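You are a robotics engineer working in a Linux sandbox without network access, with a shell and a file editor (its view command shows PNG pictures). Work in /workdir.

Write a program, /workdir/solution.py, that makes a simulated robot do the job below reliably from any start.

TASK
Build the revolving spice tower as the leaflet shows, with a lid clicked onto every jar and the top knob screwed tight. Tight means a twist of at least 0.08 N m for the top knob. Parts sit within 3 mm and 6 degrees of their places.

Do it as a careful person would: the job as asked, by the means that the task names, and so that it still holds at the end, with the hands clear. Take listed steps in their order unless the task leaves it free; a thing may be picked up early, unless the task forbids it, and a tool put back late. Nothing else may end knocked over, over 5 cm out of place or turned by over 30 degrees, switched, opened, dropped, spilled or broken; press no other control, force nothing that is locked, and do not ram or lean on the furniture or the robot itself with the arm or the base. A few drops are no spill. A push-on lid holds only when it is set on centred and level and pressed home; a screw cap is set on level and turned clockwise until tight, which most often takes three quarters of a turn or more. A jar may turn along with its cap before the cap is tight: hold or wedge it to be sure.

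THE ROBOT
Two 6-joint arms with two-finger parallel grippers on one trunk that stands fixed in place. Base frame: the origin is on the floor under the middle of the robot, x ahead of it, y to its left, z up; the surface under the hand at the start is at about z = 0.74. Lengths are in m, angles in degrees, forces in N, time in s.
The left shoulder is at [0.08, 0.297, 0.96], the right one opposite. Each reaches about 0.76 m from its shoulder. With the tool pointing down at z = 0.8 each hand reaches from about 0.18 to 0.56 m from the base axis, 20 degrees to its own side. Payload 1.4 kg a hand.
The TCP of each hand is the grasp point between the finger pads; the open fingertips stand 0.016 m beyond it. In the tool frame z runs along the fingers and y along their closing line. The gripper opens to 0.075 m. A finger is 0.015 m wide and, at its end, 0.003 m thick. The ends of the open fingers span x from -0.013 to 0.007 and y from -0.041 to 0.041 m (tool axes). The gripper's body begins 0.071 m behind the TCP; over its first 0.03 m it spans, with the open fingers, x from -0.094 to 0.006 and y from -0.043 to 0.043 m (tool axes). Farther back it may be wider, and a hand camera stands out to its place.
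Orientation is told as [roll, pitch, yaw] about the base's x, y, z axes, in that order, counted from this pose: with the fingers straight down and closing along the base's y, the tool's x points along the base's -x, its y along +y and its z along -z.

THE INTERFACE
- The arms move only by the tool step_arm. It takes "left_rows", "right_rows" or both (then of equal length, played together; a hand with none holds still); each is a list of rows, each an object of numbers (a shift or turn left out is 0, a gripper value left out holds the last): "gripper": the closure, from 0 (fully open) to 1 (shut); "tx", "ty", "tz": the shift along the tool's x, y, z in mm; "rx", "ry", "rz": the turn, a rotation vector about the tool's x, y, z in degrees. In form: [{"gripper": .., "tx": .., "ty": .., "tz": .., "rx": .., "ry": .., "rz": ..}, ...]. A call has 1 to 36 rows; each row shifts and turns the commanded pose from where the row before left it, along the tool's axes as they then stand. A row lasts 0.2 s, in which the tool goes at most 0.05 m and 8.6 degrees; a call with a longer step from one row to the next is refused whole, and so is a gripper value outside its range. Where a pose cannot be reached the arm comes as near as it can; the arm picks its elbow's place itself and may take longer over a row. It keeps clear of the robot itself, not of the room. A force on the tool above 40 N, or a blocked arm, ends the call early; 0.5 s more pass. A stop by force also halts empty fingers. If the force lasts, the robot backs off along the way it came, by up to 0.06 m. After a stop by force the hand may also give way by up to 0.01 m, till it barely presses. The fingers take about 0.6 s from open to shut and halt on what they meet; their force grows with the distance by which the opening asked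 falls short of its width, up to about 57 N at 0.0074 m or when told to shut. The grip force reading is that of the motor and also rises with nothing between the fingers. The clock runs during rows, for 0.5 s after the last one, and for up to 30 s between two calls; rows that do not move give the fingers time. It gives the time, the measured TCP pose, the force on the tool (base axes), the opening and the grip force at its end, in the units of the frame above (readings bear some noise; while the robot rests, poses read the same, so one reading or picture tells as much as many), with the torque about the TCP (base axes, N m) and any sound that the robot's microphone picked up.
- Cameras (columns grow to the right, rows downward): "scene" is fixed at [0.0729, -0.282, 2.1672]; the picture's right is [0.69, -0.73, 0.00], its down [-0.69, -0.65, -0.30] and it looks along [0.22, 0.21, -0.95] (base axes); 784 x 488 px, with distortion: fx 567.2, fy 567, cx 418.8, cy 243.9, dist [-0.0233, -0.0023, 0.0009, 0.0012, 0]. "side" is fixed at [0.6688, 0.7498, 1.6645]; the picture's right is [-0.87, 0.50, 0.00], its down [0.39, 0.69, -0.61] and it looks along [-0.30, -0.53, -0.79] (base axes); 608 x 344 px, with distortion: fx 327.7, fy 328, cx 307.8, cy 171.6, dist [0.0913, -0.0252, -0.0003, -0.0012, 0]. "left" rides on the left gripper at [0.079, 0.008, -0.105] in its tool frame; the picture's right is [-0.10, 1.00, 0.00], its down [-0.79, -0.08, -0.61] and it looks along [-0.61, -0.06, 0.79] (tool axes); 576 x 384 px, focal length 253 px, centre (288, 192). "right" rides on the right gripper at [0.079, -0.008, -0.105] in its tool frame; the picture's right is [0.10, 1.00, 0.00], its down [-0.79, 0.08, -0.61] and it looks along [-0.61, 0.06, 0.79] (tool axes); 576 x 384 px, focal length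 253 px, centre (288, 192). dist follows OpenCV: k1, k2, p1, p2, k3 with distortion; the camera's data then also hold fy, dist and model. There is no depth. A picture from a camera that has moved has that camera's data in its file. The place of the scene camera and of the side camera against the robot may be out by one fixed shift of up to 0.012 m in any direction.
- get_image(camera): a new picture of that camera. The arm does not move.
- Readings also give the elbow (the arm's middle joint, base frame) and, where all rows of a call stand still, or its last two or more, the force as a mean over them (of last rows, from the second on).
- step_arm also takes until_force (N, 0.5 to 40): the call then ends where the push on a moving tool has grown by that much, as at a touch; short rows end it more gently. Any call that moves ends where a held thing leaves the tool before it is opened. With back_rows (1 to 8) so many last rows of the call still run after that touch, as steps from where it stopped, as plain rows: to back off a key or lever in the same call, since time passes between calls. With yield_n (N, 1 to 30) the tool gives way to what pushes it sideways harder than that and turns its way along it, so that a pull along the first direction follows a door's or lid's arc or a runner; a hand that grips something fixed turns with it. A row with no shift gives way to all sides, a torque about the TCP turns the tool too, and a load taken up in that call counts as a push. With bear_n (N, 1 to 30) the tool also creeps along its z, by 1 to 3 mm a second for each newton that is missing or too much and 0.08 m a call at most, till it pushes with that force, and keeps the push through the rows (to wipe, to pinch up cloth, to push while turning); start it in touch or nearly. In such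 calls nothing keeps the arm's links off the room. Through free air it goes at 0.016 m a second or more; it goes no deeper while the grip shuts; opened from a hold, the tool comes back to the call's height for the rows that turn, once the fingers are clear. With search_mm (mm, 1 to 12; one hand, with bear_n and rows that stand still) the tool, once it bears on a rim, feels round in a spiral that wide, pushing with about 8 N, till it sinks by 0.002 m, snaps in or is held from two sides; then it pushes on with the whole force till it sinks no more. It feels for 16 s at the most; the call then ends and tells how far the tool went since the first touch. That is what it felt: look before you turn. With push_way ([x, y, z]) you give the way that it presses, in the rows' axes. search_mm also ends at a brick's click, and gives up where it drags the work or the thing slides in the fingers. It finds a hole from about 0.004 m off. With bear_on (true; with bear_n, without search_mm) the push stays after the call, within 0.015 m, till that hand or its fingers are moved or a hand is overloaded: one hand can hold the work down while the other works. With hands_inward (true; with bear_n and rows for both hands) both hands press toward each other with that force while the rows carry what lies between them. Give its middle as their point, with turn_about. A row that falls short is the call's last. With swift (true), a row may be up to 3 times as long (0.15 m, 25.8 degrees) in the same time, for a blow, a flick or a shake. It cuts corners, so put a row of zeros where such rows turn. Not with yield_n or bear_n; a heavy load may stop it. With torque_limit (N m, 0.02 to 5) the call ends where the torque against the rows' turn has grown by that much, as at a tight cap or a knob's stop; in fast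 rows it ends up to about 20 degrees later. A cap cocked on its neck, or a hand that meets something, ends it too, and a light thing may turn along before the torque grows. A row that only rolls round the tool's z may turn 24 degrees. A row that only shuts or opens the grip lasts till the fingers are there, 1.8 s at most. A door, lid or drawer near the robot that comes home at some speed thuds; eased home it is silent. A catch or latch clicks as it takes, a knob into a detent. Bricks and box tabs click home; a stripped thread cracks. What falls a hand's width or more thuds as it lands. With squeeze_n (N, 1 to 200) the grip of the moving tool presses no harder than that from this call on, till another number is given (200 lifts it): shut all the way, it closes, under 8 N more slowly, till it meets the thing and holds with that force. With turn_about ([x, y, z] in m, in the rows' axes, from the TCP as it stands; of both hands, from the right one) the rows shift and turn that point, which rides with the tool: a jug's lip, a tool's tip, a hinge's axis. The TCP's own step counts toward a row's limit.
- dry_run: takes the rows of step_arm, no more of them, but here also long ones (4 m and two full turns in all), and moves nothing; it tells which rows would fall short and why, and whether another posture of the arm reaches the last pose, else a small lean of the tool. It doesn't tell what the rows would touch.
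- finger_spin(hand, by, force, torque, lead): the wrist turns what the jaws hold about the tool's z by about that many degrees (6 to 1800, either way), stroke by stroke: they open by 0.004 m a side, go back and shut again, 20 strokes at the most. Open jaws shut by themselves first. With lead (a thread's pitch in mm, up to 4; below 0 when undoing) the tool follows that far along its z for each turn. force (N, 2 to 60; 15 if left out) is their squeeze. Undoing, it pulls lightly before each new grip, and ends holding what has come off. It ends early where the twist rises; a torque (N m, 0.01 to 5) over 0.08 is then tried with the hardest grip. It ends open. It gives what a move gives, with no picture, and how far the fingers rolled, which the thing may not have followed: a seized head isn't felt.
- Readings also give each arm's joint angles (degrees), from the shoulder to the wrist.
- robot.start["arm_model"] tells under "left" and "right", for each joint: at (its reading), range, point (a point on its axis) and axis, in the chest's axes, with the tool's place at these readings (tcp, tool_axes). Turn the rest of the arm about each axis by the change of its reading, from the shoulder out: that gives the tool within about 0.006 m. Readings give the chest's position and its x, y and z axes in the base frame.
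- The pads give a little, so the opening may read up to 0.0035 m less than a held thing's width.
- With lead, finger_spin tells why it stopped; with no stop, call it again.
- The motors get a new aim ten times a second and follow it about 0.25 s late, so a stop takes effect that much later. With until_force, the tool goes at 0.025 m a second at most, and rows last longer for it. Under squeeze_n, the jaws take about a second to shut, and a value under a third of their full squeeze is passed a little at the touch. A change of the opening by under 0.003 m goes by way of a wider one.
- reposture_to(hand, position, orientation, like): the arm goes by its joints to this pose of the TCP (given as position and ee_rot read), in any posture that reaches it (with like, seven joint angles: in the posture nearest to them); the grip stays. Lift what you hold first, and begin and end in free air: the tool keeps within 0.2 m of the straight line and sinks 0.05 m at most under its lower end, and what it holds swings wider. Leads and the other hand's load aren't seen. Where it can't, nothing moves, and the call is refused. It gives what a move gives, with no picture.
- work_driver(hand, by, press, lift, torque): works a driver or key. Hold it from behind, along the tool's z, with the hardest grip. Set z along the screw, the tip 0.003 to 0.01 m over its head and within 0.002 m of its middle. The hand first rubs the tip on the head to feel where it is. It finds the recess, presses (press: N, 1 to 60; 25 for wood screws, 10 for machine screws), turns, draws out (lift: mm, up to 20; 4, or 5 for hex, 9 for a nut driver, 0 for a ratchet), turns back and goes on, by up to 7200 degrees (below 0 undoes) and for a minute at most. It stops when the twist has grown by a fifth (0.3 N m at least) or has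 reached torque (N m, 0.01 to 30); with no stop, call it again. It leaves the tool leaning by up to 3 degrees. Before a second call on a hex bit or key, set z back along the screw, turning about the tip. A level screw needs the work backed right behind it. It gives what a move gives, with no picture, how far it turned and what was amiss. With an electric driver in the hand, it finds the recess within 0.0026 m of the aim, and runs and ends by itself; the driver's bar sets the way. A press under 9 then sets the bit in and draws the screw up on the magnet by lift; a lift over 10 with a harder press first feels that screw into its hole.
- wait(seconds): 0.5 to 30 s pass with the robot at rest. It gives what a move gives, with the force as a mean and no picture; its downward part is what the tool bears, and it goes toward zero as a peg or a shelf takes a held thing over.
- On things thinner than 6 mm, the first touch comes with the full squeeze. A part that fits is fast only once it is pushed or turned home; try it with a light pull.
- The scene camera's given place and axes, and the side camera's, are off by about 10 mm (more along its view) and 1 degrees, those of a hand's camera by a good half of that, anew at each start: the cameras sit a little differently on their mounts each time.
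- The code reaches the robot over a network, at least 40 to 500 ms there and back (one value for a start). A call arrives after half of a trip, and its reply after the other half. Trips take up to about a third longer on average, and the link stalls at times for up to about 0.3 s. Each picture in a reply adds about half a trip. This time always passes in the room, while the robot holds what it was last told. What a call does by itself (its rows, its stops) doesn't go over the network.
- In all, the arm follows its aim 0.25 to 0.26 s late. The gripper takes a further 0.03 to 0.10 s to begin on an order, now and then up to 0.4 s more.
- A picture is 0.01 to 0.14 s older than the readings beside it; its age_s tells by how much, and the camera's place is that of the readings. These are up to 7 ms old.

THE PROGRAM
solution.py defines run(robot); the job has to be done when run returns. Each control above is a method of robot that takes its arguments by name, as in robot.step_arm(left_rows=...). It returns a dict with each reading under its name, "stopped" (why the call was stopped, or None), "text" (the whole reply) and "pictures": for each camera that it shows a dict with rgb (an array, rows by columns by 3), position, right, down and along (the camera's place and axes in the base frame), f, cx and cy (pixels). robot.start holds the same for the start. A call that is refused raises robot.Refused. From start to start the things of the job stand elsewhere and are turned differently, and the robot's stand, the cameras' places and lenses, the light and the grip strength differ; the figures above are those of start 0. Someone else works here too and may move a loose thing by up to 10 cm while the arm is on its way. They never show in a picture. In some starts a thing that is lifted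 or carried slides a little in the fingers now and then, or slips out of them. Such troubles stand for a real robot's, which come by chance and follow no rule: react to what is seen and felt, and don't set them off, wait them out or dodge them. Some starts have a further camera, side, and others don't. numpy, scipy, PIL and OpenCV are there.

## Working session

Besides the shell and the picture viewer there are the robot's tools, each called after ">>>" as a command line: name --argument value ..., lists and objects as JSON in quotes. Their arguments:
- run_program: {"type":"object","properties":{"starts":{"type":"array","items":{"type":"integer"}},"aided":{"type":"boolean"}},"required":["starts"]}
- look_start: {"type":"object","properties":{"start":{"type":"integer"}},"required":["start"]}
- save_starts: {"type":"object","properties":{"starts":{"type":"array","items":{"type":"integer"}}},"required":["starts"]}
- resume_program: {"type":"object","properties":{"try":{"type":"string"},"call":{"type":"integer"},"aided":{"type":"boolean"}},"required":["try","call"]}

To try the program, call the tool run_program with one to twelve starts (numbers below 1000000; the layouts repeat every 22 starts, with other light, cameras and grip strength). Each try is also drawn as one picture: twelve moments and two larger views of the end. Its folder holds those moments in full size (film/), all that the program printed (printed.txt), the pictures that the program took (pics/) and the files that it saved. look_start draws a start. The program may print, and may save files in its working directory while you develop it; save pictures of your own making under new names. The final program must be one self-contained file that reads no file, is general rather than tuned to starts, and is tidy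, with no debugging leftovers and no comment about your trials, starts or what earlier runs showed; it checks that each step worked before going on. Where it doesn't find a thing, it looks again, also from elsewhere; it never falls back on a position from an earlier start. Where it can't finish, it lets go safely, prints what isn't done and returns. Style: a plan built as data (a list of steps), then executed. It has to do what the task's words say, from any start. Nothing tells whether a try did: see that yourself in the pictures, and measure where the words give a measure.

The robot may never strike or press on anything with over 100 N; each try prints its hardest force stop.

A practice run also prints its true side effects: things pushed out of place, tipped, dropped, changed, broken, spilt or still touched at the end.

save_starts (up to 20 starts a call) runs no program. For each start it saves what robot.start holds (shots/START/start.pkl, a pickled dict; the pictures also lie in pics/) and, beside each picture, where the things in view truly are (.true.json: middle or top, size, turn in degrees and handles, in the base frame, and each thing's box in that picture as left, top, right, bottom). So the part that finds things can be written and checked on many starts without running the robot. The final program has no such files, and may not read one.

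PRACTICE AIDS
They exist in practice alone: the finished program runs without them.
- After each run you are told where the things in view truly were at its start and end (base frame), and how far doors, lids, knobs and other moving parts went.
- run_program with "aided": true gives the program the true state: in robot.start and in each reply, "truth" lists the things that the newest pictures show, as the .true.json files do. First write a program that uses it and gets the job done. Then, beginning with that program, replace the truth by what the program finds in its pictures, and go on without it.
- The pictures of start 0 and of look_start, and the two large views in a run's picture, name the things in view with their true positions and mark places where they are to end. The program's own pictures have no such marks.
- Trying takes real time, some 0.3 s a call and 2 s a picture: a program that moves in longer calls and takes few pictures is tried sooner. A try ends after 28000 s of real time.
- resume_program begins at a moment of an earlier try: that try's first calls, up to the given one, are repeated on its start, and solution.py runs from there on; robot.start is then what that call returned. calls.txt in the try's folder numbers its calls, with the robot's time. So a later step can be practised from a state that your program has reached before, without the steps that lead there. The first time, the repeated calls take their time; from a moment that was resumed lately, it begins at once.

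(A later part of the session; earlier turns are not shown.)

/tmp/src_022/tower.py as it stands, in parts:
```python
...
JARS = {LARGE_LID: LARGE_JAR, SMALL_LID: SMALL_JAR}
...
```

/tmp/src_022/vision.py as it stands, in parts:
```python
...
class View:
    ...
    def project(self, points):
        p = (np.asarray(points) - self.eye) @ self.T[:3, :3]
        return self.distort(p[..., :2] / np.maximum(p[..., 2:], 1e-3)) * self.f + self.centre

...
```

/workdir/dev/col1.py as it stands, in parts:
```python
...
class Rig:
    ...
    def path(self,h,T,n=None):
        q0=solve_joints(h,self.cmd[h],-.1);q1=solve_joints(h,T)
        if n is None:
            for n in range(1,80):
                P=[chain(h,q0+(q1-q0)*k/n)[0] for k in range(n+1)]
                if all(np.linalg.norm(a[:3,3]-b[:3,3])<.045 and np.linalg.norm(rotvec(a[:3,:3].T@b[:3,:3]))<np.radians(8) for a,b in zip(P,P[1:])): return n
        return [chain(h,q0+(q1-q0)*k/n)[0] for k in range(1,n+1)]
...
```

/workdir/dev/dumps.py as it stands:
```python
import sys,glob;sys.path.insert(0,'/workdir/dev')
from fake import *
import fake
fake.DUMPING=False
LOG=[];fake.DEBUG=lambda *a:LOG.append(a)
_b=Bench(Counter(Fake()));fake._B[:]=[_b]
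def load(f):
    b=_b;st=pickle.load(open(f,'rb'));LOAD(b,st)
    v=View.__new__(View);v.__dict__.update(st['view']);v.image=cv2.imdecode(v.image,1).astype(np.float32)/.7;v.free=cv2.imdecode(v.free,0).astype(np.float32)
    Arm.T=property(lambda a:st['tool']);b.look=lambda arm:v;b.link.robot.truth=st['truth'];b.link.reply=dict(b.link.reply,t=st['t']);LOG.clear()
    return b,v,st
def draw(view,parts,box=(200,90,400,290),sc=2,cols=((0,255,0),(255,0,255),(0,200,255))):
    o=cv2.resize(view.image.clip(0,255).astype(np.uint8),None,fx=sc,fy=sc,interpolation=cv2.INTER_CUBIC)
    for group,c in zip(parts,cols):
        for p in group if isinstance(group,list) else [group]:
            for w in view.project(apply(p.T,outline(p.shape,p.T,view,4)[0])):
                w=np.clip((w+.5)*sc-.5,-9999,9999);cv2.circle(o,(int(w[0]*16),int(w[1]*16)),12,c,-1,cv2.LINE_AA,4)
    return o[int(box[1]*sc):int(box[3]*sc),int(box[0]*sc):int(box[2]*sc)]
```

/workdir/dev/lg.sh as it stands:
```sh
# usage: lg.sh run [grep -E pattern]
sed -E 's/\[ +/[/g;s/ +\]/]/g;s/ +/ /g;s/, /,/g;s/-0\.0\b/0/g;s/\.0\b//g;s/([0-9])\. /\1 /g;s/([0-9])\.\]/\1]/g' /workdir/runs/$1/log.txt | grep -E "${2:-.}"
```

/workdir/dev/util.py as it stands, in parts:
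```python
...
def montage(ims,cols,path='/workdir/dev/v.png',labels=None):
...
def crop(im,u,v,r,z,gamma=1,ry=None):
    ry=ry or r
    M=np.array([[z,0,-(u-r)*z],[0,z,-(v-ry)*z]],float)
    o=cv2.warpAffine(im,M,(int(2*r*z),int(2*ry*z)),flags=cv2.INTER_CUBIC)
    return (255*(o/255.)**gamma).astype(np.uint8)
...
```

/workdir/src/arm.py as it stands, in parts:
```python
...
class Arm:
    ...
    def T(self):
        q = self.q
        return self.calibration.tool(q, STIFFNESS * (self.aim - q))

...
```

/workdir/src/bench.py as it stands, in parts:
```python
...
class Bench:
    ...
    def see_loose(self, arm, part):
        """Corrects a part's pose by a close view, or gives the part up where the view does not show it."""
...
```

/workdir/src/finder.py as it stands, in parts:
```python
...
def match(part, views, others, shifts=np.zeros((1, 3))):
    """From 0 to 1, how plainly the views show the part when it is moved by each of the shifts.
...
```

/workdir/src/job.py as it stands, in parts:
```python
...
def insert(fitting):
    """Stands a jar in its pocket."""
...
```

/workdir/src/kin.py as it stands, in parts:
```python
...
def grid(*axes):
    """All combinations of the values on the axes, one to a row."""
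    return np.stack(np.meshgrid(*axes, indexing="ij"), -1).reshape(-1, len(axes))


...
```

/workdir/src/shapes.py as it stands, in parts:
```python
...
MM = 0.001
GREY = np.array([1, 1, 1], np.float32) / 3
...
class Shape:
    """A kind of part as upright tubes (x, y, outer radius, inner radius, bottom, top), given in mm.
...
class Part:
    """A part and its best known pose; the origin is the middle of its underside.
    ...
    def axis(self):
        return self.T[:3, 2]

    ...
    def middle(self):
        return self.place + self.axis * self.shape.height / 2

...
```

```bash
cd /workdir; for r in 160 171; do echo == $r; bash dev/lg.sh 026_start$r "####|TROUBLE|search [0-9]|  was|truth|dropped|@|thud" | grep -v "truth.* 0 \[" | cut -c1-210; done; for r in 154 158 160 171; do bash dev/lg.sh 026_start$r "knob|TROUBLE|held|descend" | grep -A4 "knob" | grep -v "^--" | cut -c1-110 | grep -v "####" > /tmp/k$r; done; cat /tmp/k154
```

```text
== 160
83 ##### over red lid
153 TROUBLE something is in the way of the left hand
153 ##### over yellow lid
227 ##### over small jar
324 ##### over top knob
407 TROUBLE the top knob is no longer where it was
458 search 10 [('yellow lid',[0.444,-0.299,0.749],[0,0,1]),('top knob',[0.54,-0.24,0.749],[0,0,1]),('small jar',[0.604,0.261,0.795],[0,0,-1])] []
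458 truth large spice jar [0.345,-0.104,0.773] -96 21 [0.738,0.807]
458 truth small spice jar [0.604,0.26,0.772] 27 180 [0.749,0.795]
458 truth small spice jar [0.31,-0.42,0.758] 96 91 [0.735,0.78]
458 truth large spice jar lid [0.384,0.419,0.763] -180 90 [0.73,0.796]
458 truth large spice jar lid [0.466,0.329,0.753] -84 17 [0.739,0.767]
458 ##### back yellow lid
535 ##### back small jar
554 hover small jar 0.453 [0.6 -0.3 0.3] 0.45@-1.00 0.35@1.00 0.27@0.00 0.21@-0.00
617 ##### drop small jar
633 dropped at [0.52 0.44 0.74]
650 search 4 [('small jar',[0.502,0.44,0.74],[0,0,1])] []
650 ##### drop red lid
715 EXTRA {'heard': 'thud'}
716 dropped at [0.46 -0.32 0.75]
732 search 4 [('red lid',[0.447,-0.319,0.749],[0,0,1])] []
732 ##### drop large jar
754 dropped at [0.6 0.26 0.75]
771 search 4 [('large jar',[0.578,0.258,0.77],[-1,0,-0.01])] []
771 truth large spice jar [0.55,0.257,0.771] -90 90 [0.743,0.799]
771 ##### drop spacer tube
792 EXTRA {'heard': 'thud'}
794 dropped at [0.44 0.24 0.75]
810 search 4 [('spacer tube',[0.438,0.251,0.76],[-0.21,0.98,-0.04])] []
810 truth spacer tube [0.431,0.277,0.759] 13 90 [0.745,0.774]
810 ##### drop yellow lid
831 dropped at [0.4 -0.52 0.74]
848 search 4 [('yellow lid',[0.385,-0.518,0.74],[0,0,1])] []
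848 ##### drop top knob
856 hover top knob 0.49 [4.2 -1.1 26.5] 0.39@1.00 0.49@-1.00 0.43@0.08 0.26@-0.08
856 TROUBLE the top knob lies otherwise than it seemed to
== 171
77 ##### over red lid
173 ##### over yellow lid
240 ##### over small jar
317 ##### over top knob
446 search 13 [('red lid',[0.461,0.26,0.749],[0,0,1]),('yellow lid',[0.467,-0.269,0.749],[0,0,1]),('top knob',[0.516,-0.539,0.74],[0,0,1]),('small jar',[0.564,0.419,0.786],[0,0,-1])] []
446 truth large spice jar [0.338,-0.096,0.772] -79 15 [0.738,0.805]
446 truth small spice jar [0.562,0.418,0.763] -30 180 [0.74,0.786]
446 truth large spice jar lid [0.459,0.259,0.755] 168 180 [0.749,0.762]
446 truth large spice jar lid [0.628,0.323,0.755] 116 23 [0.737,0.773]
446 ##### back red lid
518 ##### back yellow lid
535 TROUBLE the yellow lid is no longer where it was
535 ##### back small jar
555 search 4 [('yellow lid',[0.467,-0.269,0.749],[0,0,1])] []
566 hover small jar 0.633 [-0.2 -0.2 -0.1] 0.63@-1.00 0.56@1.00 0.48@0.23 0.45@-0.23
625 ##### back top knob
645 hover top knob 0.644 [6.8 1.9 26.5] 0.61@1.00 0.64@-1.00 0.45@0.08 0.32@-0.08
645 TROUBLE the top knob lies otherwise than it seemed to
645 ##### back top knob
722 ##### drop small jar
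748 dropped at [0.54 -0.54 0.74]
763 search 4 [('small jar',[0.519,-0.535,0.758],[-1,0.01,0.03])] []
763 truth small spice jar [0.497,-0.534,0.758] -90 90 [0.737,0.779]
763 ##### drop red lid
791 EXTRA {'heard': 'thud'}
792 dropped at [0.42 -0.18 0.75]
809 search 4 [('red lid',[0.414,-0.175,0.749],[0,0,1])] []
809 ##### drop large jar
844 dropped at [0.62 -0.56 0.74]
858 search 4 [('large jar',[0.586,-0.561,0.761],[-1,-0.03,0.04])] []
858 truth large spice jar [0.559,-0.56,0.762] -88 90 [0.732,0.792]
858 ##### drop spacer tube
878 EXTRA {'heard': 'thud'}
879 dropped at [0.5 0.26 0.75]
894 search 4 [('spacer tube',[0.516,0.186,0.76],[0.04,1,0.02])] []
894 truth spacer tube [0.517,0.214,0.759] 177 90 [0.745,0.774]
894 ##### drop yellow lid
902 hover yellow lid 0.902 [1 -0.4 0.2] 0.90@1.00 0.84@-1.00
913 dropped at [0.52 -0.4 0.75]
929 search 4 [('yellow lid',[0.515,-0.397,0.749],[0,0,1])] []
929 ##### drop top knob
945 EXTRA {'heard': 'thud'}
947 dropped at [0.56 0.42 0.74]
961 search 4 [('top knob',[0.488,0.415,0.74],[0,0,1])] []
295 plan top knob [0.35 0.18 0.75] [0 0 1] 10.815 [('left',56,56,-34),('left',136,46,-44)]
306 hover top knob 0.553 [2.3 -0.2 1]
308 descend [[-0.8,-0.4,0.1]]
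311 held 0.573 [0 1.8 0] 
319 held 0.532 [-0 -0 0] 
321 descend [[1.8,-1,0.8]]
327 hover top knob 0.535 [1.4 2.3 0.3]
327 plan top knob [0.36 0.42 0.77] [0.86 -0.51 -0] 4.273 [('left',136,46,-44)]
334 hover top knob 0.607 [1.6 1.2 0.8]
336 descend [[-0.6,-1.7,0]]
340 held 0.594 [0.2 1.6 -0] 
347 held 0.539 [0.4 -0 0] 
358 descend [[-3.9,-8.6,51],[-6.7,-10.1,50.3],[-7.5,-10.6,49.6],[-8.2,-11.5,49.3]]
370 hover top knob 0.645 [-1.9 -0.6 0]
414 descend [[-0.1,-0.4,-0.3]]
417 held 0.781 [-0.1 -0.6 -0] err [-7 2 -1] 179/179
426 held 0.804 [0.5 -0 -0] err [-3 -0 5] 91/91
428 descend [[1.3,-0.1,-0.4]]
719 plan top knob [0.37 0.41 0.77] [0 -0 -1] 8.579 [('left',148,-32,58),('right',60,-30,43)]
728 hover top knob 0.529 [0.7 -0.7 0]
730 descend [[-0.1,0.1,1.1]]
734 held 0.473 [0.5 0 0] 
746 held 0.581 [-0 0.4 -0] 
748 descend [[-1.4,-0.5,0.7]]
754 hover top knob 0.713 [-0.9 -3 0.5]
754 plan top knob [0.34 -0.18 0.77] [0.86 -0.51 0] 3.536 [('right',60,-30,43)]
772 hover top knob 0.287 [-2.6 -2.3 -0]
772 FORGET top knob [0.34 -0.18 0.77]
772 TROUBLE the top knob is no longer where it was
```

```bash
cd /workdir; cat > dev/j9.py <<'E'
import sys;sys.path.insert(0,'/workdir/dev')
from dumps import *
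from util import montage
import util
ims=[];ls=[]
for f in sorted(glob.glob('/workdir/runs/%s*/d*_loose.pkl'%sys.argv[1])):
    b,v,st=load(f);p=b.parts[st['part']]
    if not eval(sys.argv[2]):continue
    u=v.project(p.middle[None])[0]
    ims.append(util.crop(draw(v,[],(0,0,900,900),1),*u,50,2));ls.append(f[23:-10]+' %.0f'%p.axis[2])
montage(ims,7,labels=ls)
E
python3 dev/j9.py 026 "(p.shape in JARS and p.axis[2]<-.7) or (p.shape is KNOB and st['t']>330)"
```

```text
(no output)
```

View /workdir/dev/v.png

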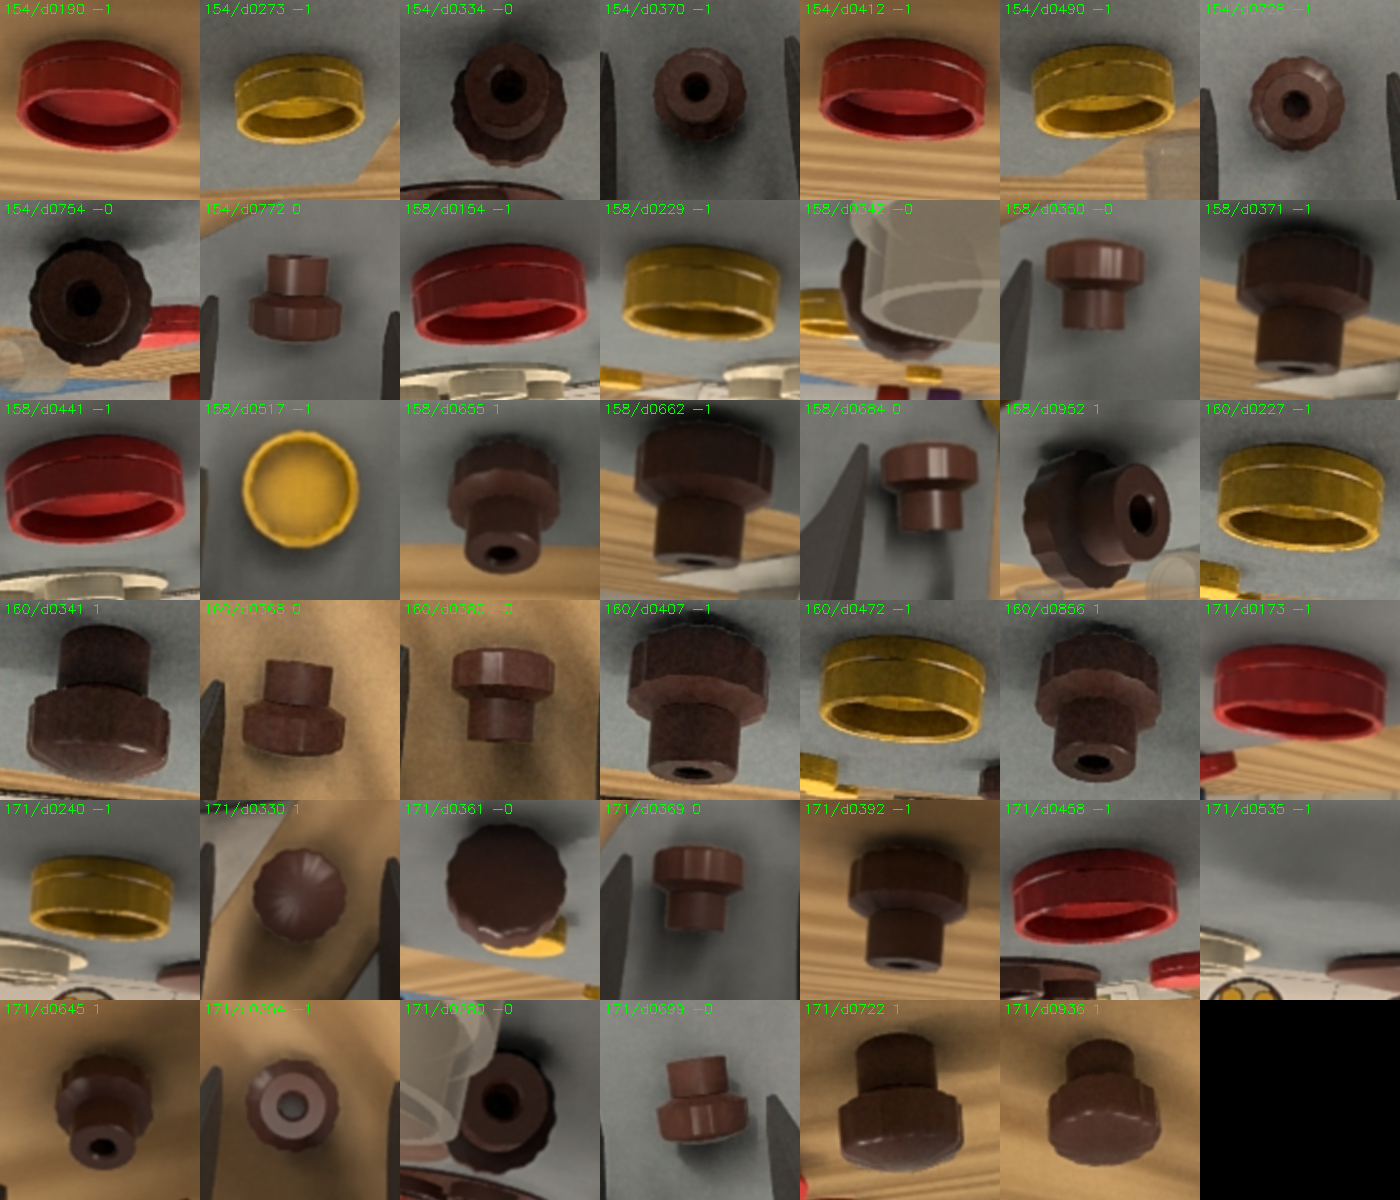

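```bash
cd /workdir; bash dev/lg.sh 026_start160 | sed -n 2,22p | cut -c1-200; cat > dev/j10.py <<'E'
import sys;sys.path.insert(0,'/workdir/dev')
from dumps import *
R=[]
for f in sorted(glob.glob('/workdir/runs/02[4-6]*/d*_loose.pkl')):
    b,v,st=load(f);p=b.parts[st['part']];p.rivals=[]
    if p.shape not in JARS or abs(p.axis[2])<.7:continue
    inv=p.upside_down
    if inv:p.T=p.T@p.shape.flip
    try:b.see_loose(b.arms[v.camera],p)
    except Trouble:continue
    row=[inv]
    for w in (2.2,2.7,3.2):
        ring=Part(Shape('h',p.shape.colour,0,[(0,0,p.shape.radius*1e3-w,0,12.4,12.5)],painted=0),p.T)
        row.append(match(ring,[v],[],grid([-.7,0,.7],[-.7,0,.7],[0,.7])*MM).max())
        ring.shape.painted=1;ring.shape.tint=-GREY
        row.append(match(ring,[v],[],grid([-.7,0,.7],[-.7,0,.7],[0,.7])*MM).max())
    R.append(row)
    if inv or row[3]>.25:print(f[14:-10],p.shape.name,np.round(row,2))
R=np.array(R);U=R[R[:,0]==0];print(len(U),np.percentile(U,[50,90,99,100],axis=0))
E
python3 dev/j10.py
```

```text
83 ##### over red lid
83 plan red lid [0.56 0.29 0.75] [-0 0 1] 9.694 [('left',52,52,-38),('left',-136,-46,44)]
107 hover red lid 0.845 [-0.1 -0.5 -0]
110 descend [[-0.1,0.9,0.7]]
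112 grip 45.2 46
114 held 0.827 [-0 0.2 -0.3] err [-1 -1 -0] 0/0
122 held 0.855 [-0.2 0.1 0.2] err [2 1 1] 90/89
125 descend [[-0.8,-1.1,-0.7]]
131 hover red lid 0.91 [0.3 4.1 -0]
131 plan red lid [0.38 0.43 0.76] [0 -1 0] 3.976 [('left',-136,-46,44)]
144 hover red lid 0.826 [0.9 0.9 -0.1]
152 descend [[-0.4,-1.9,10.2],[-0.4,-1.9,10.3],[-0.4,-2,10.4],[-0.3,-2,10.5]]
153 TROUBLE something is in the way of the left hand
153 ##### over yellow lid
153 plan yellow lid [0.43 -0.22 0.75] [0 -0 1] 9.412 [('right',44,44,-46),('right',-124,-34,56)]
167 hover yellow lid 0.902 [0.4 -0.5 0.1]
170 descend [[-1.7,1,-0.8]]
172 grip 36.5 38
174 held 0.792 [0.2 1 0.1] 
182 held 0.722 [-0.9 0.2 -0.2] 
185 descend [[0.2,0,1.2]]
024_start140/d0336 red lid [0.   0.42 0.3  0.29 0.27 0.27 0.25]
024_start140/d0384 red lid [0.   0.72 0.18 0.57 0.16 0.42 0.12]
024_start140/d0445 red lid [0.   0.56 0.32 0.47 0.21 0.27 0.27]
024_start140/d0502 red lid [ 0.    0.47 -0.02  0.38  0.02  0.35  0.03]
024_start140/d0872 yellow lid [0.   0.5  0.11 0.36 0.13 0.24 0.13]
024_start140/d0921 yellow lid [0.   0.67 0.23 0.56 0.22 0.43 0.21]
024_start140/d0974 yellow lid [ 0.    0.47 -0.11  0.44 -0.08  0.38 -0.01]
024_start140/d1025 yellow lid [0.   0.64 0.22 0.49 0.26 0.28 0.18]
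024_start141/d0443 red lid [ 0.    0.73 -0.38  0.61 -0.24  0.5  -0.14]
024_start141/d0485 red lid [ 0.    0.41  0.05  0.37 -0.01  0.32 -0.02]
024_start141/d0541 red lid [ 0.    0.52 -0.02  0.44 -0.04  0.36  0.  ]
024_start141/d0599 red lid [ 0.    0.59 -0.4   0.57 -0.37  0.52 -0.29]
024_start141/d1052 yellow lid [ 0.    0.56 -0.06  0.5  -0.02  0.43  0.05]
024_start141/d1105 yellow lid [ 0.    0.55 -0.09  0.48 -0.07  0.44 -0.04]
024_start141/d1160 yellow lid [ 0.    0.55 -0.28  0.5  -0.28  0.46 -0.17]
024_start141/d1218 yellow lid [ 0.    0.58 -0.19  0.55 -0.1   0.51 -0.03]
024_start143/d0350 red lid [0.   0.48 0.31 0.39 0.19 0.3  0.2 ]
024_start143/d0402 red lid [0.   0.45 0.1  0.39 0.09 0.34 0.06]
024_start143/d0454 red lid [ 0.    0.56 -0.19  0.55 -0.14  0.44 -0.13]
024_start143/d0506 red lid [0.   0.53 0.05 0.4  0.1  0.33 0.11]
024_start143/d0919 yellow lid [ 0.    0.54 -0.1   0.48  0.02  0.39  0.09]
024_start143/d0967 yellow lid [ 0.    0.6  -0.23  0.51 -0.07  0.44 -0.02]
024_start143/d1029 yellow lid [ 0.    0.63 -0.17  0.53 -0.08  0.44  0.01]
024_start143/d1081 yellow lid [0.   0.54 0.2  0.45 0.16 0.36 0.16]
024_start144/d0528 red lid [0.   0.66 0.02 0.46 0.02 0.33 0.12]
024_start144/d0585 red lid [0.   0.64 0.05 0.54 0.02 0.43 0.01]
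024_start144/d0636 red lid [0.   0.5  0.23 0.43 0.18 0.41 0.14]
024_start144/d0708 red lid [0.   0.6  0.05 0.47 0.02 0.4  0.01]
024_start144/d1044 yellow lid [ 0.    0.59 -0.05  0.44  0.05  0.29  0.07]
024_start144/d1096 yellow lid [ 0.    0.57 -0.02  0.46  0.07  0.33  0.1 ]
024_start144/d1150 yellow lid [0.   0.53 0.21 0.32 0.17 0.2  0.17]
024_start144/d1203 yellow lid [ 0.    0.43 -0.15  0.36 -0.09  0.34  0.02]
024_start147/d0390 red lid [ 0.    0.71 -0.4   0.68 -0.24  0.57 -0.09]
024_start147/d0446 red lid [0.   0.67 0.3  0.43 0.24 0.32 0.14]
024_start147/d0482 red lid [0.   0.59 0.2  0.49 0.16 0.32 0.12]
024_start147/d0538 red lid [0.   0.66 0.25 0.46 0.17 0.26 0.07]
024_start147/d0575 red lid [0.   0.66 0.16 0.53 0.15 0.37 0.11]
024_start147/d0615 red lid [0.   0.44 0.29 0.37 0.2  0.29 0.15]
024_start147/d0631 red lid [0.   0.63 0.27 0.48 0.25 0.34 0.16]
024_start147/d0670 red lid [0.   0.61 0.18 0.44 0.18 0.32 0.14]
024_start147/d1024 yellow lid [ 0.    0.55 -0.01  0.45  0.02  0.37  0.04]
024_start147/d1076 yellow lid [ 0.    0.5  -0.08  0.44  0.    0.35  0.05]
024_start147/d1129 yellow lid [ 0.    0.53 -0.17  0.43 -0.03  0.42  0.07]
024_start147/d1183 yellow lid [0.   0.56 0.14 0.41 0.2  0.36 0.18]
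024_start148/d0341 red lid [0.   0.57 0.26 0.45 0.27 0.4  0.25]
024_start148/d0398 red lid [0.   0.52 0.21 0.4  0.16 0.3  0.13]
024_start148/d0457 red lid [0.   0.48 0.34 0.36 0.25 0.21 0.16]
024_start148/d0516 red lid [0.   0.66 0.11 0.54 0.1  0.44 0.07]
024_start148/d0898 yellow lid [ 0.    0.74 -0.03  0.55  0.08  0.4   0.13]
024_start148/d0940 yellow lid [ 0.    0.63 -0.26  0.58 -0.23  0.54 -0.15]
024_start148/d1053 yellow lid [ 0.    0.61 -0.31  0.58 -0.28  0.51 -0.18]
024_start148/d1129 yellow lid [ 0.    0.5  -0.14  0.49 -0.04  0.46  0.02]
025_start146/d0399 red lid [0.   0.74 0.17 0.58 0.12 0.43 0.09]
025_start146/d0450 red lid [ 0.    0.75 -0.36  0.67 -0.21  0.56 -0.08]
025_start146/d0508 red lid [0.   0.82 0.33 0.51 0.24 0.34 0.2 ]
025_start146/d0544 red lid [0.   0.74 0.13 0.6  0.1  0.46 0.06]
025_start146/d0762 red lid [ 0.    0.66 -0.09  0.59 -0.04  0.52  0.06]
025_start146/d0788 red lid [ 0.    0.89 -0.09  0.88  0.07  0.83  0.12]
025_start146/d0824 red lid [0.   0.86 0.11 0.75 0.1  0.54 0.03]
025_start146/d1215 yellow lid [0.   0.64 0.14 0.55 0.13 0.49 0.15]
025_start146/d1266 yellow lid [ 0.    0.61  0.05  0.45 -0.    0.37  0.02]
025_start146/d1322 yellow lid [0.   0.6  0.03 0.49 0.14 0.43 0.14]
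025_start146/d1374 yellow lid [0.   0.56 0.08 0.45 0.14 0.39 0.14]
025_start149/d0422 red lid [ 0.    0.61 -0.05  0.53 -0.1   0.47 -0.04]
025_start149/d0484 red lid [0.   0.4  0.08 0.34 0.08 0.35 0.07]
025_start149/d0563 red lid [0.   0.47 0.18 0.4  0.18 0.39 0.18]
025_start149/d0627 red lid [0.   0.63 0.05 0.58 0.02 0.53 0.05]
025_start149/d1050 yellow lid [0.   0.53 0.15 0.46 0.14 0.37 0.15]
025_start149/d1109 yellow lid [0.   0.39 0.04 0.32 0.03 0.3  0.08]
025_start149/d1168 yellow lid [0.   0.48 0.02 0.4  0.07 0.34 0.09]
025_start149/d1233 yellow lid [ 0.    0.46 -0.2   0.42 -0.07  0.42 -0.01]
025_start150/d0355 red lid [0.   0.38 0.19 0.29 0.14 0.24 0.15]
025_start150/d0483 red lid [0.   0.62 0.21 0.55 0.21 0.42 0.18]
025_start150/d0487 red lid [0.   0.43 0.25 0.33 0.15 0.3  0.13]
025_start150/d0665 red lid [0.   0.71 0.23 0.56 0.22 0.46 0.19]
025_start150/d0682 red lid [ 0.    0.75  0.13  0.55  0.06  0.49 -0.02]
025_start150/d0720 red lid [0.   0.56 0.18 0.48 0.21 0.39 0.14]
025_start150/d0871 red lid [0.   0.57 0.26 0.48 0.17 0.34 0.1 ]
025_start150/d1050 red lid [0.   0.46 0.22 0.3  0.16 0.25 0.12]
025_start150/d1052 red lid [0.   0.47 0.2  0.35 0.17 0.27 0.09]
025_start150/d1123 red lid [0.   0.73 0.24 0.57 0.19 0.45 0.16]
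025_start151/d0369 red lid [0.   0.47 0.23 0.32 0.18 0.28 0.09]
025_start151/d0424 red lid [0.   0.55 0.23 0.46 0.2  0.39 0.11]
025_start151/d0483 red lid [0.   0.48 0.12 0.41 0.16 0.38 0.13]
025_start151/d0542 red lid [ 0.    0.64 -0.36  0.61 -0.32  0.59 -0.26]
025_start151/d0963 yellow lid [ 0.    0.83 -0.57  0.74 -0.41  0.65 -0.2 ]
025_start151/d1042 yellow lid [0.   0.74 0.01 0.54 0.09 0.41 0.1 ]
025_start151/d1099 yellow lid [0.   0.46 0.11 0.31 0.14 0.22 0.17]
025_start151/d1158 yellow lid [0.   0.58 0.15 0.36 0.15 0.22 0.09]
025_start152/d0398 red lid [0.   0.39 0.24 0.26 0.21 0.28 0.15]
025_start152/d0463 red lid [0.   0.55 0.22 0.44 0.2  0.31 0.14]
025_start152/d0524 red lid [0.   0.68 0.08 0.57 0.14 0.37 0.1 ]
025_start152/d0637 red lid [ 0.    0.56 -0.3   0.54 -0.27  0.53 -0.12]
025_start152/d1136 yellow lid [ 0.    0.62 -0.01  0.49  0.09  0.33  0.12]
025_start152/d1198 yellow lid [ 0.    0.69 -0.12  0.47  0.02  0.31  0.06]
025_start152/d1259 yellow lid [ 0.    0.45 -0.01  0.43  0.    0.36  0.06]
025_start152/d1323 yellow lid [0.   0.5  0.07 0.42 0.12 0.34 0.1 ]
025_start153/d0354 red lid [ 0.    0.49 -0.27  0.44 -0.26  0.4  -0.23]
025_start153/d0405 red lid [ 0.    0.56 -0.09  0.49 -0.08  0.47 -0.04]
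025_start153/d0458 red lid [ 0.    0.62 -0.46  0.61 -0.37  0.6  -0.28]
025_start153/d0550 red lid [ 0.    0.62 -0.3   0.54 -0.28  0.48 -0.23]
025_start153/d0927 yellow lid [0.   0.5  0.23 0.42 0.18 0.3  0.21]
025_start153/d0972 yellow lid [ 0.    0.77 -0.59  0.68 -0.51  0.61 -0.43]
025_start153/d1037 yellow lid [0.   0.52 0.18 0.43 0.14 0.3  0.16]
025_start153/d1090 yellow lid [ 0.    0.53 -0.09  0.42 -0.03  0.27  0.04]
026_start154/d0097 red lid [0.   0.72 0.26 0.38 0.18 0.25 0.04]
026_start154/d0117 red lid [0.   0.56 0.06 0.39 0.07 0.26 0.1 ]
026_start154/d0136 red lid [ 0.    0.82 -0.59  0.73 -0.53  0.65 -0.41]
026_start154/d0190 red lid [1.   0.89 0.9  0.88 0.9  0.87 0.89]
026_start154/d0211 yellow lid [ 0.    0.64 -0.36  0.57 -0.33  0.51 -0.22]
026_start154/d0273 yellow lid [1.   0.88 0.69 0.88 0.68 0.87 0.67]
026_start154/d0412 red lid [1.   0.69 0.71 0.53 0.7  0.35 0.68]
026_start154/d0475 red lid [ 0.    0.62 -0.31  0.55 -0.28  0.54 -0.15]
026_start154/d0490 yellow lid [1.   0.85 0.69 0.85 0.68 0.81 0.63]
026_start154/d0544 yellow lid [ 0.    0.64 -0.24  0.6  -0.17  0.54 -0.07]
026_start154/d0695 yellow lid [0.   0.53 0.3  0.28 0.27 0.19 0.21]
026_start158/d0097 red lid [ 0.    0.66 -0.43  0.62 -0.38  0.53 -0.3 ]
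026_start158/d0154 red lid [1.   0.88 0.73 0.88 0.71 0.87 0.68]
026_start158/d0173 yellow lid [0.   0.53 0.03 0.35 0.07 0.15 0.04]
026_start158/d0229 yellow lid [1.   0.89 0.89 0.89 0.89 0.89 0.89]
026_start158/d0441 red lid [1.   0.89 0.66 0.88 0.65 0.86 0.59]
026_start158/d0498 red lid [ 0.    0.72 -0.55  0.6  -0.49  0.59 -0.33]
026_start158/d0517 yellow lid [1.   0.9  0.9  0.89 0.9  0.9  0.83]
026_start158/d0569 yellow lid [ 0.    0.6  -0.2   0.55 -0.18  0.51 -0.13]
026_start158/d0747 red lid [0.   0.58 0.22 0.41 0.19 0.35 0.15]
026_start158/d0872 yellow lid [0.   0.55 0.22 0.34 0.16 0.19 0.08]
026_start158/d0889 yellow lid [0.   0.65 0.28 0.41 0.24 0.31 0.16]
026_start158/d0908 yellow lid [0.   0.6  0.08 0.51 0.08 0.38 0.08]
026_start160/d0107 red lid [ 0.    0.47 -0.24  0.42 -0.21  0.39 -0.18]
026_start160/d0167 yellow lid [0.   0.57 0.07 0.45 0.08 0.35 0.05]
026_start160/d0227 yellow lid [1.   0.86 0.86 0.85 0.86 0.84 0.85]
026_start160/d0472 yellow lid [1.   0.82 0.86 0.81 0.85 0.84 0.84]
026_start160/d0535 yellow lid [ 0.    0.53 -0.01  0.5   0.1   0.53  0.15]
026_start160/d0659 red lid [0.   0.47 0.31 0.31 0.12 0.2  0.12]
026_start160/d0682 red lid [0.   0.7  0.11 0.52 0.11 0.35 0.06]
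026_start160/d0702 red lid [0.   0.48 0.23 0.34 0.07 0.29 0.09]
026_start160/d0818 yellow lid [0.   0.48 0.33 0.37 0.28 0.3  0.25]
026_start171/d0173 red lid [1.   0.82 0.73 0.83 0.77 0.85 0.76]
026_start171/d0183 yellow lid [ 0.    0.6  -0.53  0.54 -0.43  0.52 -0.39]
026_start171/d0240 yellow lid [1.   0.89 0.89 0.88 0.89 0.87 0.89]
026_start171/d0458 red lid [1.   0.85 0.79 0.85 0.78 0.85 0.74]
026_start171/d0518 red lid [ 0.    0.62 -0.36  0.48 -0.36  0.47 -0.31]
026_start171/d0779 red lid [ 0.    0.71 -0.54  0.67 -0.48  0.58 -0.36]
026_start171/d0902 yellow lid [0.   0.9  0.9  0.89 0.9  0.89 0.89]
136 [[0.   0.57 0.07 0.46 0.09 0.37 0.09]
 [0.   0.73 0.28 0.6  0.23 0.54 0.18]
 [0.   0.88 0.34 0.83 0.29 0.77 0.26]
 [0.   0.9  0.9  0.89 0.9  0.89 0.89]]
```

```bash
cd /workdir; cat > dev/j11.py <<'E'
import sys;sys.path.insert(0,'/workdir/dev')
from dumps import *
import util
D=[]
for f in sorted(glob.glob('/workdir/runs/02[4-6]*/d*_loose.pkl')):
    st=pickle.load(open(f,'rb'))
    if st['parts'][st['part']][0]!='top knob':continue
    D.append(f)
def ev(tubes,flip=False,show=False):
    out=[];ims=[]
    for f in D:
        b,v,st=load(f);p=b.parts[st['part']];p.shape=Shape("top knob","brown",1,tubes,painted=0);p.rivals=getattr(p,'rivals',[])
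        try:b.see_loose(b.arms[v.camera],p)
        except Trouble:pass
        a=[a for a in LOG if a[0]=='hover'][0];s=a[2]+.05*p.upside_down
        if show:ims.append(util.crop(draw(v,[p],(0,0,900,900),2),*v.project(p.middle)*2,100,1))
        if flip:
            LOG.clear();p.T=p.T@p.shape.flip;p.rivals=[]
            if p not in b.parts:b.parts.append(p)
            try:b.see_loose(b.arms[v.camera],p)
            except Trouble:pass
            s=(s,[a for a in LOG if a[0]=='hover'][0][2]+.05*p.upside_down)
        out.append(s)
    if show:util.montage(ims,7)
    return np.array(out)
for tubes in eval(sys.argv[1]):
    o=ev(tubes,True,True);print(tubes,o.mean(0),np.sort(o[:,0])[:8],np.sort(o[:,0]-o[:,1])[:10])
E
python3 dev/j11.py "[[(0,0,10,0,0,14),(0,0,16,0,14,25.6)],[(0,0,10,0,0,16),(0,0,15.7,0,15.5,24.5)],[(0,0,10,0,0,16),(0,0,15.7,0,16,24),(0,0,6,0,24,26)],[(0,0,10,0,0,16),(0,0,15.6,0,15,24),(0,0,3,0,24,25.6)],[(0,0,10,0,0,16),(0,0,15.6,0,15.6,24.3),(0,0,3,0,24,25.6)]]"
```

```text
[(0, 0, 10, 0, 0, 14), (0, 0, 16, 0, 14, 25.6)] [0.592 0.401] [0.003 0.304 0.318 0.346 0.365 0.39  0.422 0.492] [-0.283 -0.144 -0.059 -0.053 -0.049 -0.041 -0.028  0.     0.002  0.043]
[(0, 0, 10, 0, 0, 16), (0, 0, 15.7, 0, 15.5, 24.5)] [0.534 0.374] [0.039 0.295 0.306 0.307 0.329 0.339 0.352 0.372] [-0.435 -0.349 -0.254 -0.221 -0.22  -0.09  -0.023 -0.022  0.001  0.023]
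[(0, 0, 10, 0, 0, 16), (0, 0, 15.7, 0, 16, 24), (0, 0, 6, 0, 24, 26)] [0.45  0.328] [-0.02   0.004  0.179  0.244  0.322  0.34   0.34   0.361] [-0.393 -0.295 -0.226 -0.215 -0.135 -0.092 -0.037 -0.02  -0.009  0.007]
[(0, 0, 10, 0, 0, 16), (0, 0, 15.6, 0, 15, 24), (0, 0, 3, 0, 24, 25.6)] [0.47  0.363] [0.068 0.245 0.275 0.299 0.3   0.326 0.331 0.333] [-0.438 -0.265 -0.238 -0.224 -0.184 -0.054 -0.016 -0.01   0.003  0.052]
[(0, 0, 10, 0, 0, 16), (0, 0, 15.6, 0, 15.6, 24.3), (0, 0, 3, 0, 24, 25.6)] [0.461 0.358] [0.066 0.224 0.244 0.247 0.27  0.299 0.304 0.334] [-0.432 -0.28  -0.201 -0.184 -0.176 -0.147 -0.142 -0.1   -0.013 -0.001]
```

View /workdir/dev/v.png

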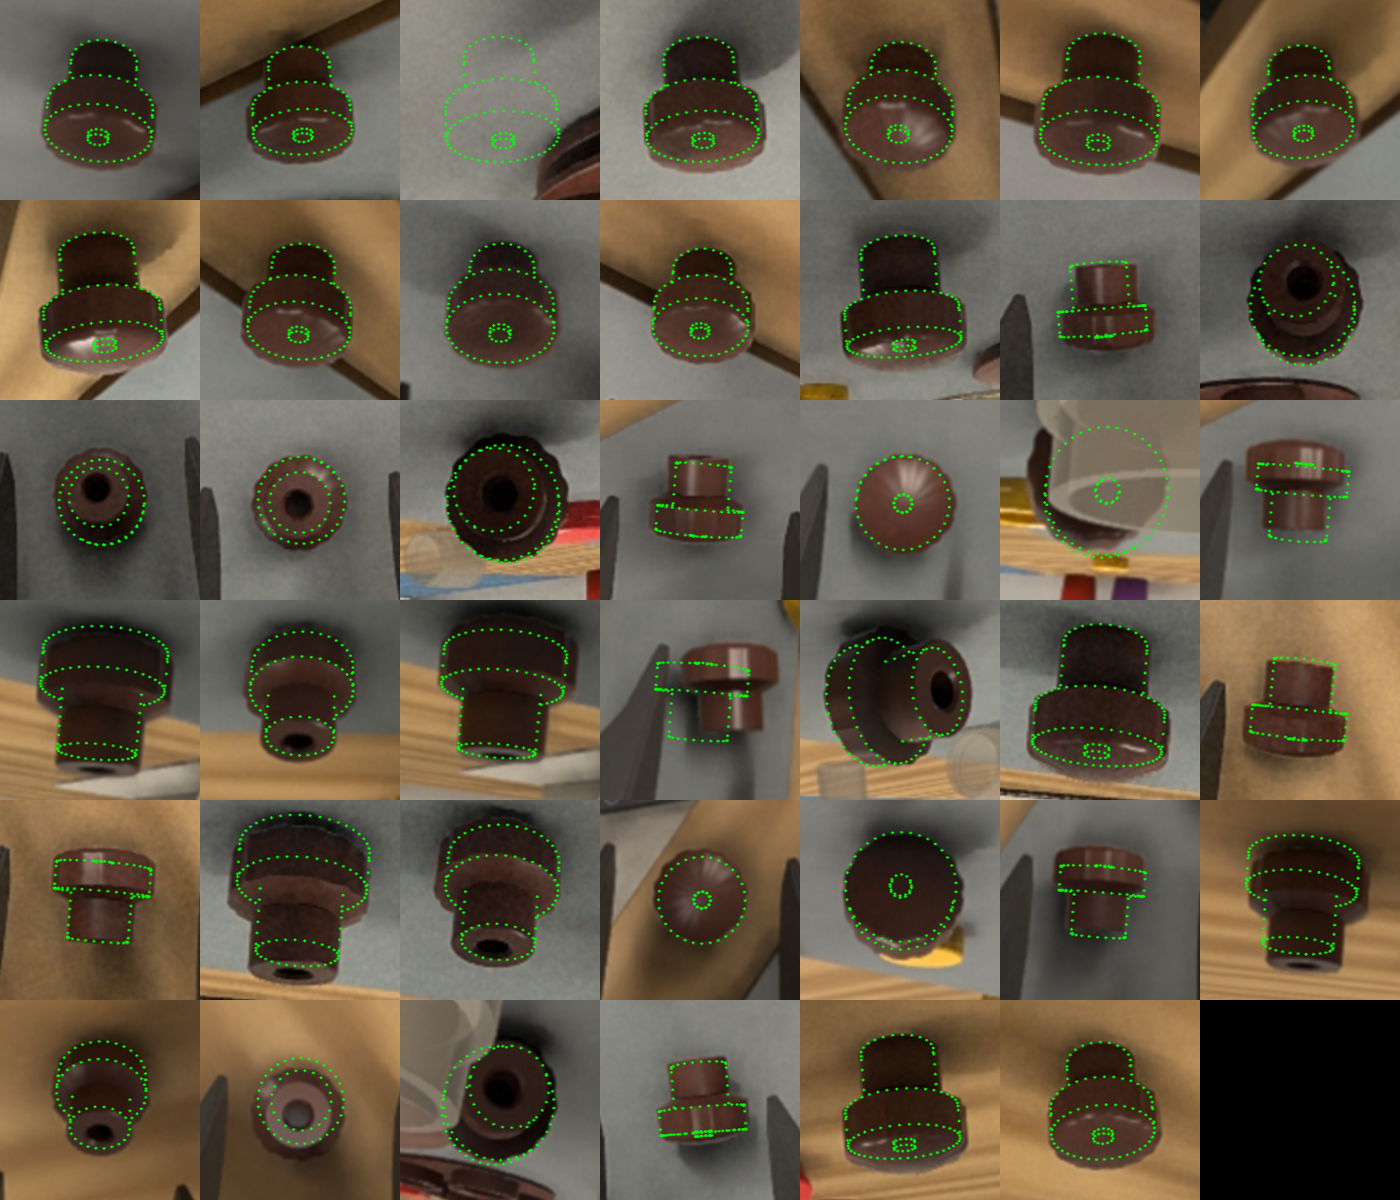

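```bash
cd /workdir; python3 dev/j11.py "[[(0,0,10,0,0,16),(0,0,16,0,16,26.6)],[(0,0,10,0,0,16),(0,0,16,0,16,27.3)],[(0,0,10,0,0,17),(0,0,16.3,0,17,26.6)],[(0,0,10,0,0,15),(0,0,16.3,0,15,26.6)],[(0,0,10,0,0,16),(0,0,16.5,0,16,26)],[(0,0,10,0,0,16),(0,0,16.3,0,16,26.6)]]"; grep -h -A3 "plan top knob" runs/02[45]*/log.txt | grep grip | awk '{printf "%s ",$3}'; grep -h "knob [0-9-]\|twist" runs/025*/log.txt | grep -v "hover\|placed" | awk '/twist/{printf "%s%s ",($2=="twist?"?"?":""),$3;next}{printf "\n%s\n",$0}'
```

```text
[(0, 0, 10, 0, 0, 16), (0, 0, 16, 0, 16, 26.6)] [0.654 0.364] [0.035 0.333 0.413 0.419 0.474 0.485 0.502 0.506] [-0.315 -0.21  -0.117 -0.106 -0.085 -0.055  0.01   0.028  0.092  0.15 ]
[(0, 0, 10, 0, 0, 16), (0, 0, 16, 0, 16, 27.3)] [0.648 0.388] [0.047 0.382 0.396 0.426 0.458 0.469 0.483 0.513] [-0.315 -0.185 -0.106 -0.098 -0.068 -0.064 -0.019  0.022  0.045  0.078]
[(0, 0, 10, 0, 0, 17), (0, 0, 16.3, 0, 17, 26.6)] [0.665 0.364] [0.034 0.444 0.451 0.484 0.509 0.539 0.541 0.553] [-0.22  -0.099 -0.04  -0.035 -0.02  -0.01   0.012  0.051  0.1    0.167]
[(0, 0, 10, 0, 0, 15), (0, 0, 16.3, 0, 15, 26.6)] [0.636 0.381] [0.039 0.332 0.349 0.365 0.401 0.453 0.472 0.477] [-0.192 -0.153 -0.078 -0.025 -0.015  0.002  0.003  0.052  0.067  0.114]
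[(0, 0, 10, 0, 0, 16), (0, 0, 16.5, 0, 16, 26)] [0.661 0.351] [0.038 0.319 0.448 0.462 0.475 0.502 0.502 0.51 ] [-0.182 -0.038 -0.036 -0.021 -0.007  0.027  0.124  0.14   0.164  0.164]
[(0, 0, 10, 0, 0, 16), (0, 0, 16.3, 0, 16, 26.6)] [0.67  0.372] [0.022 0.399 0.475 0.489 0.494 0.51  0.515 0.517] [-0.205 -0.115 -0.039 -0.014  0.012  0.043  0.057  0.152  0.152  0.165]
32.0 32.1 32.0 32.0 32.2 32.0 32.0 31.9 32.0 32.0 
1334 knob 2.0 10.4 [2.2 0.8 6.7]
0.05 0.07 0.07 0.05 0.1 0.1 0.04 0.1 0.06 0.02 0.06 0.1 0.07 0.06 0.05 0.06 0.1 0.07 0.08 0.1 0.08 0.06 0.08 0.06 0.31 
1224 knob 2.0 5.5 [ 1.7 -3.6  5. ]
0.02 0.03 0.04 0.06 0.09 0.04 0.09 0.06 0.04 0.05 0.07 0.06 0.0 0.04 0.01 0.05 0.06 -0.02 0.3 
1400 knob 2.0 5.5 [ 0.7 -0.8  5.2]
0.03 0.05 0.05 0.07 0.04 0.04 0.04 0.05 0.02 0.06 0.04 0.04 0.02 0.01 0.01 0.06 0.01 0.06 ?0.17 0.39 
1155 knob 2.0 5.4 [ 1.4 -1.6  5.1]
0.01 0.08 0.04 0.08 0.06 0.05 0.02 0.01 0.05 0.05 0.03 0.02 0.01 0.06 0.03 0.05 0.06 0.03 0.24 
```

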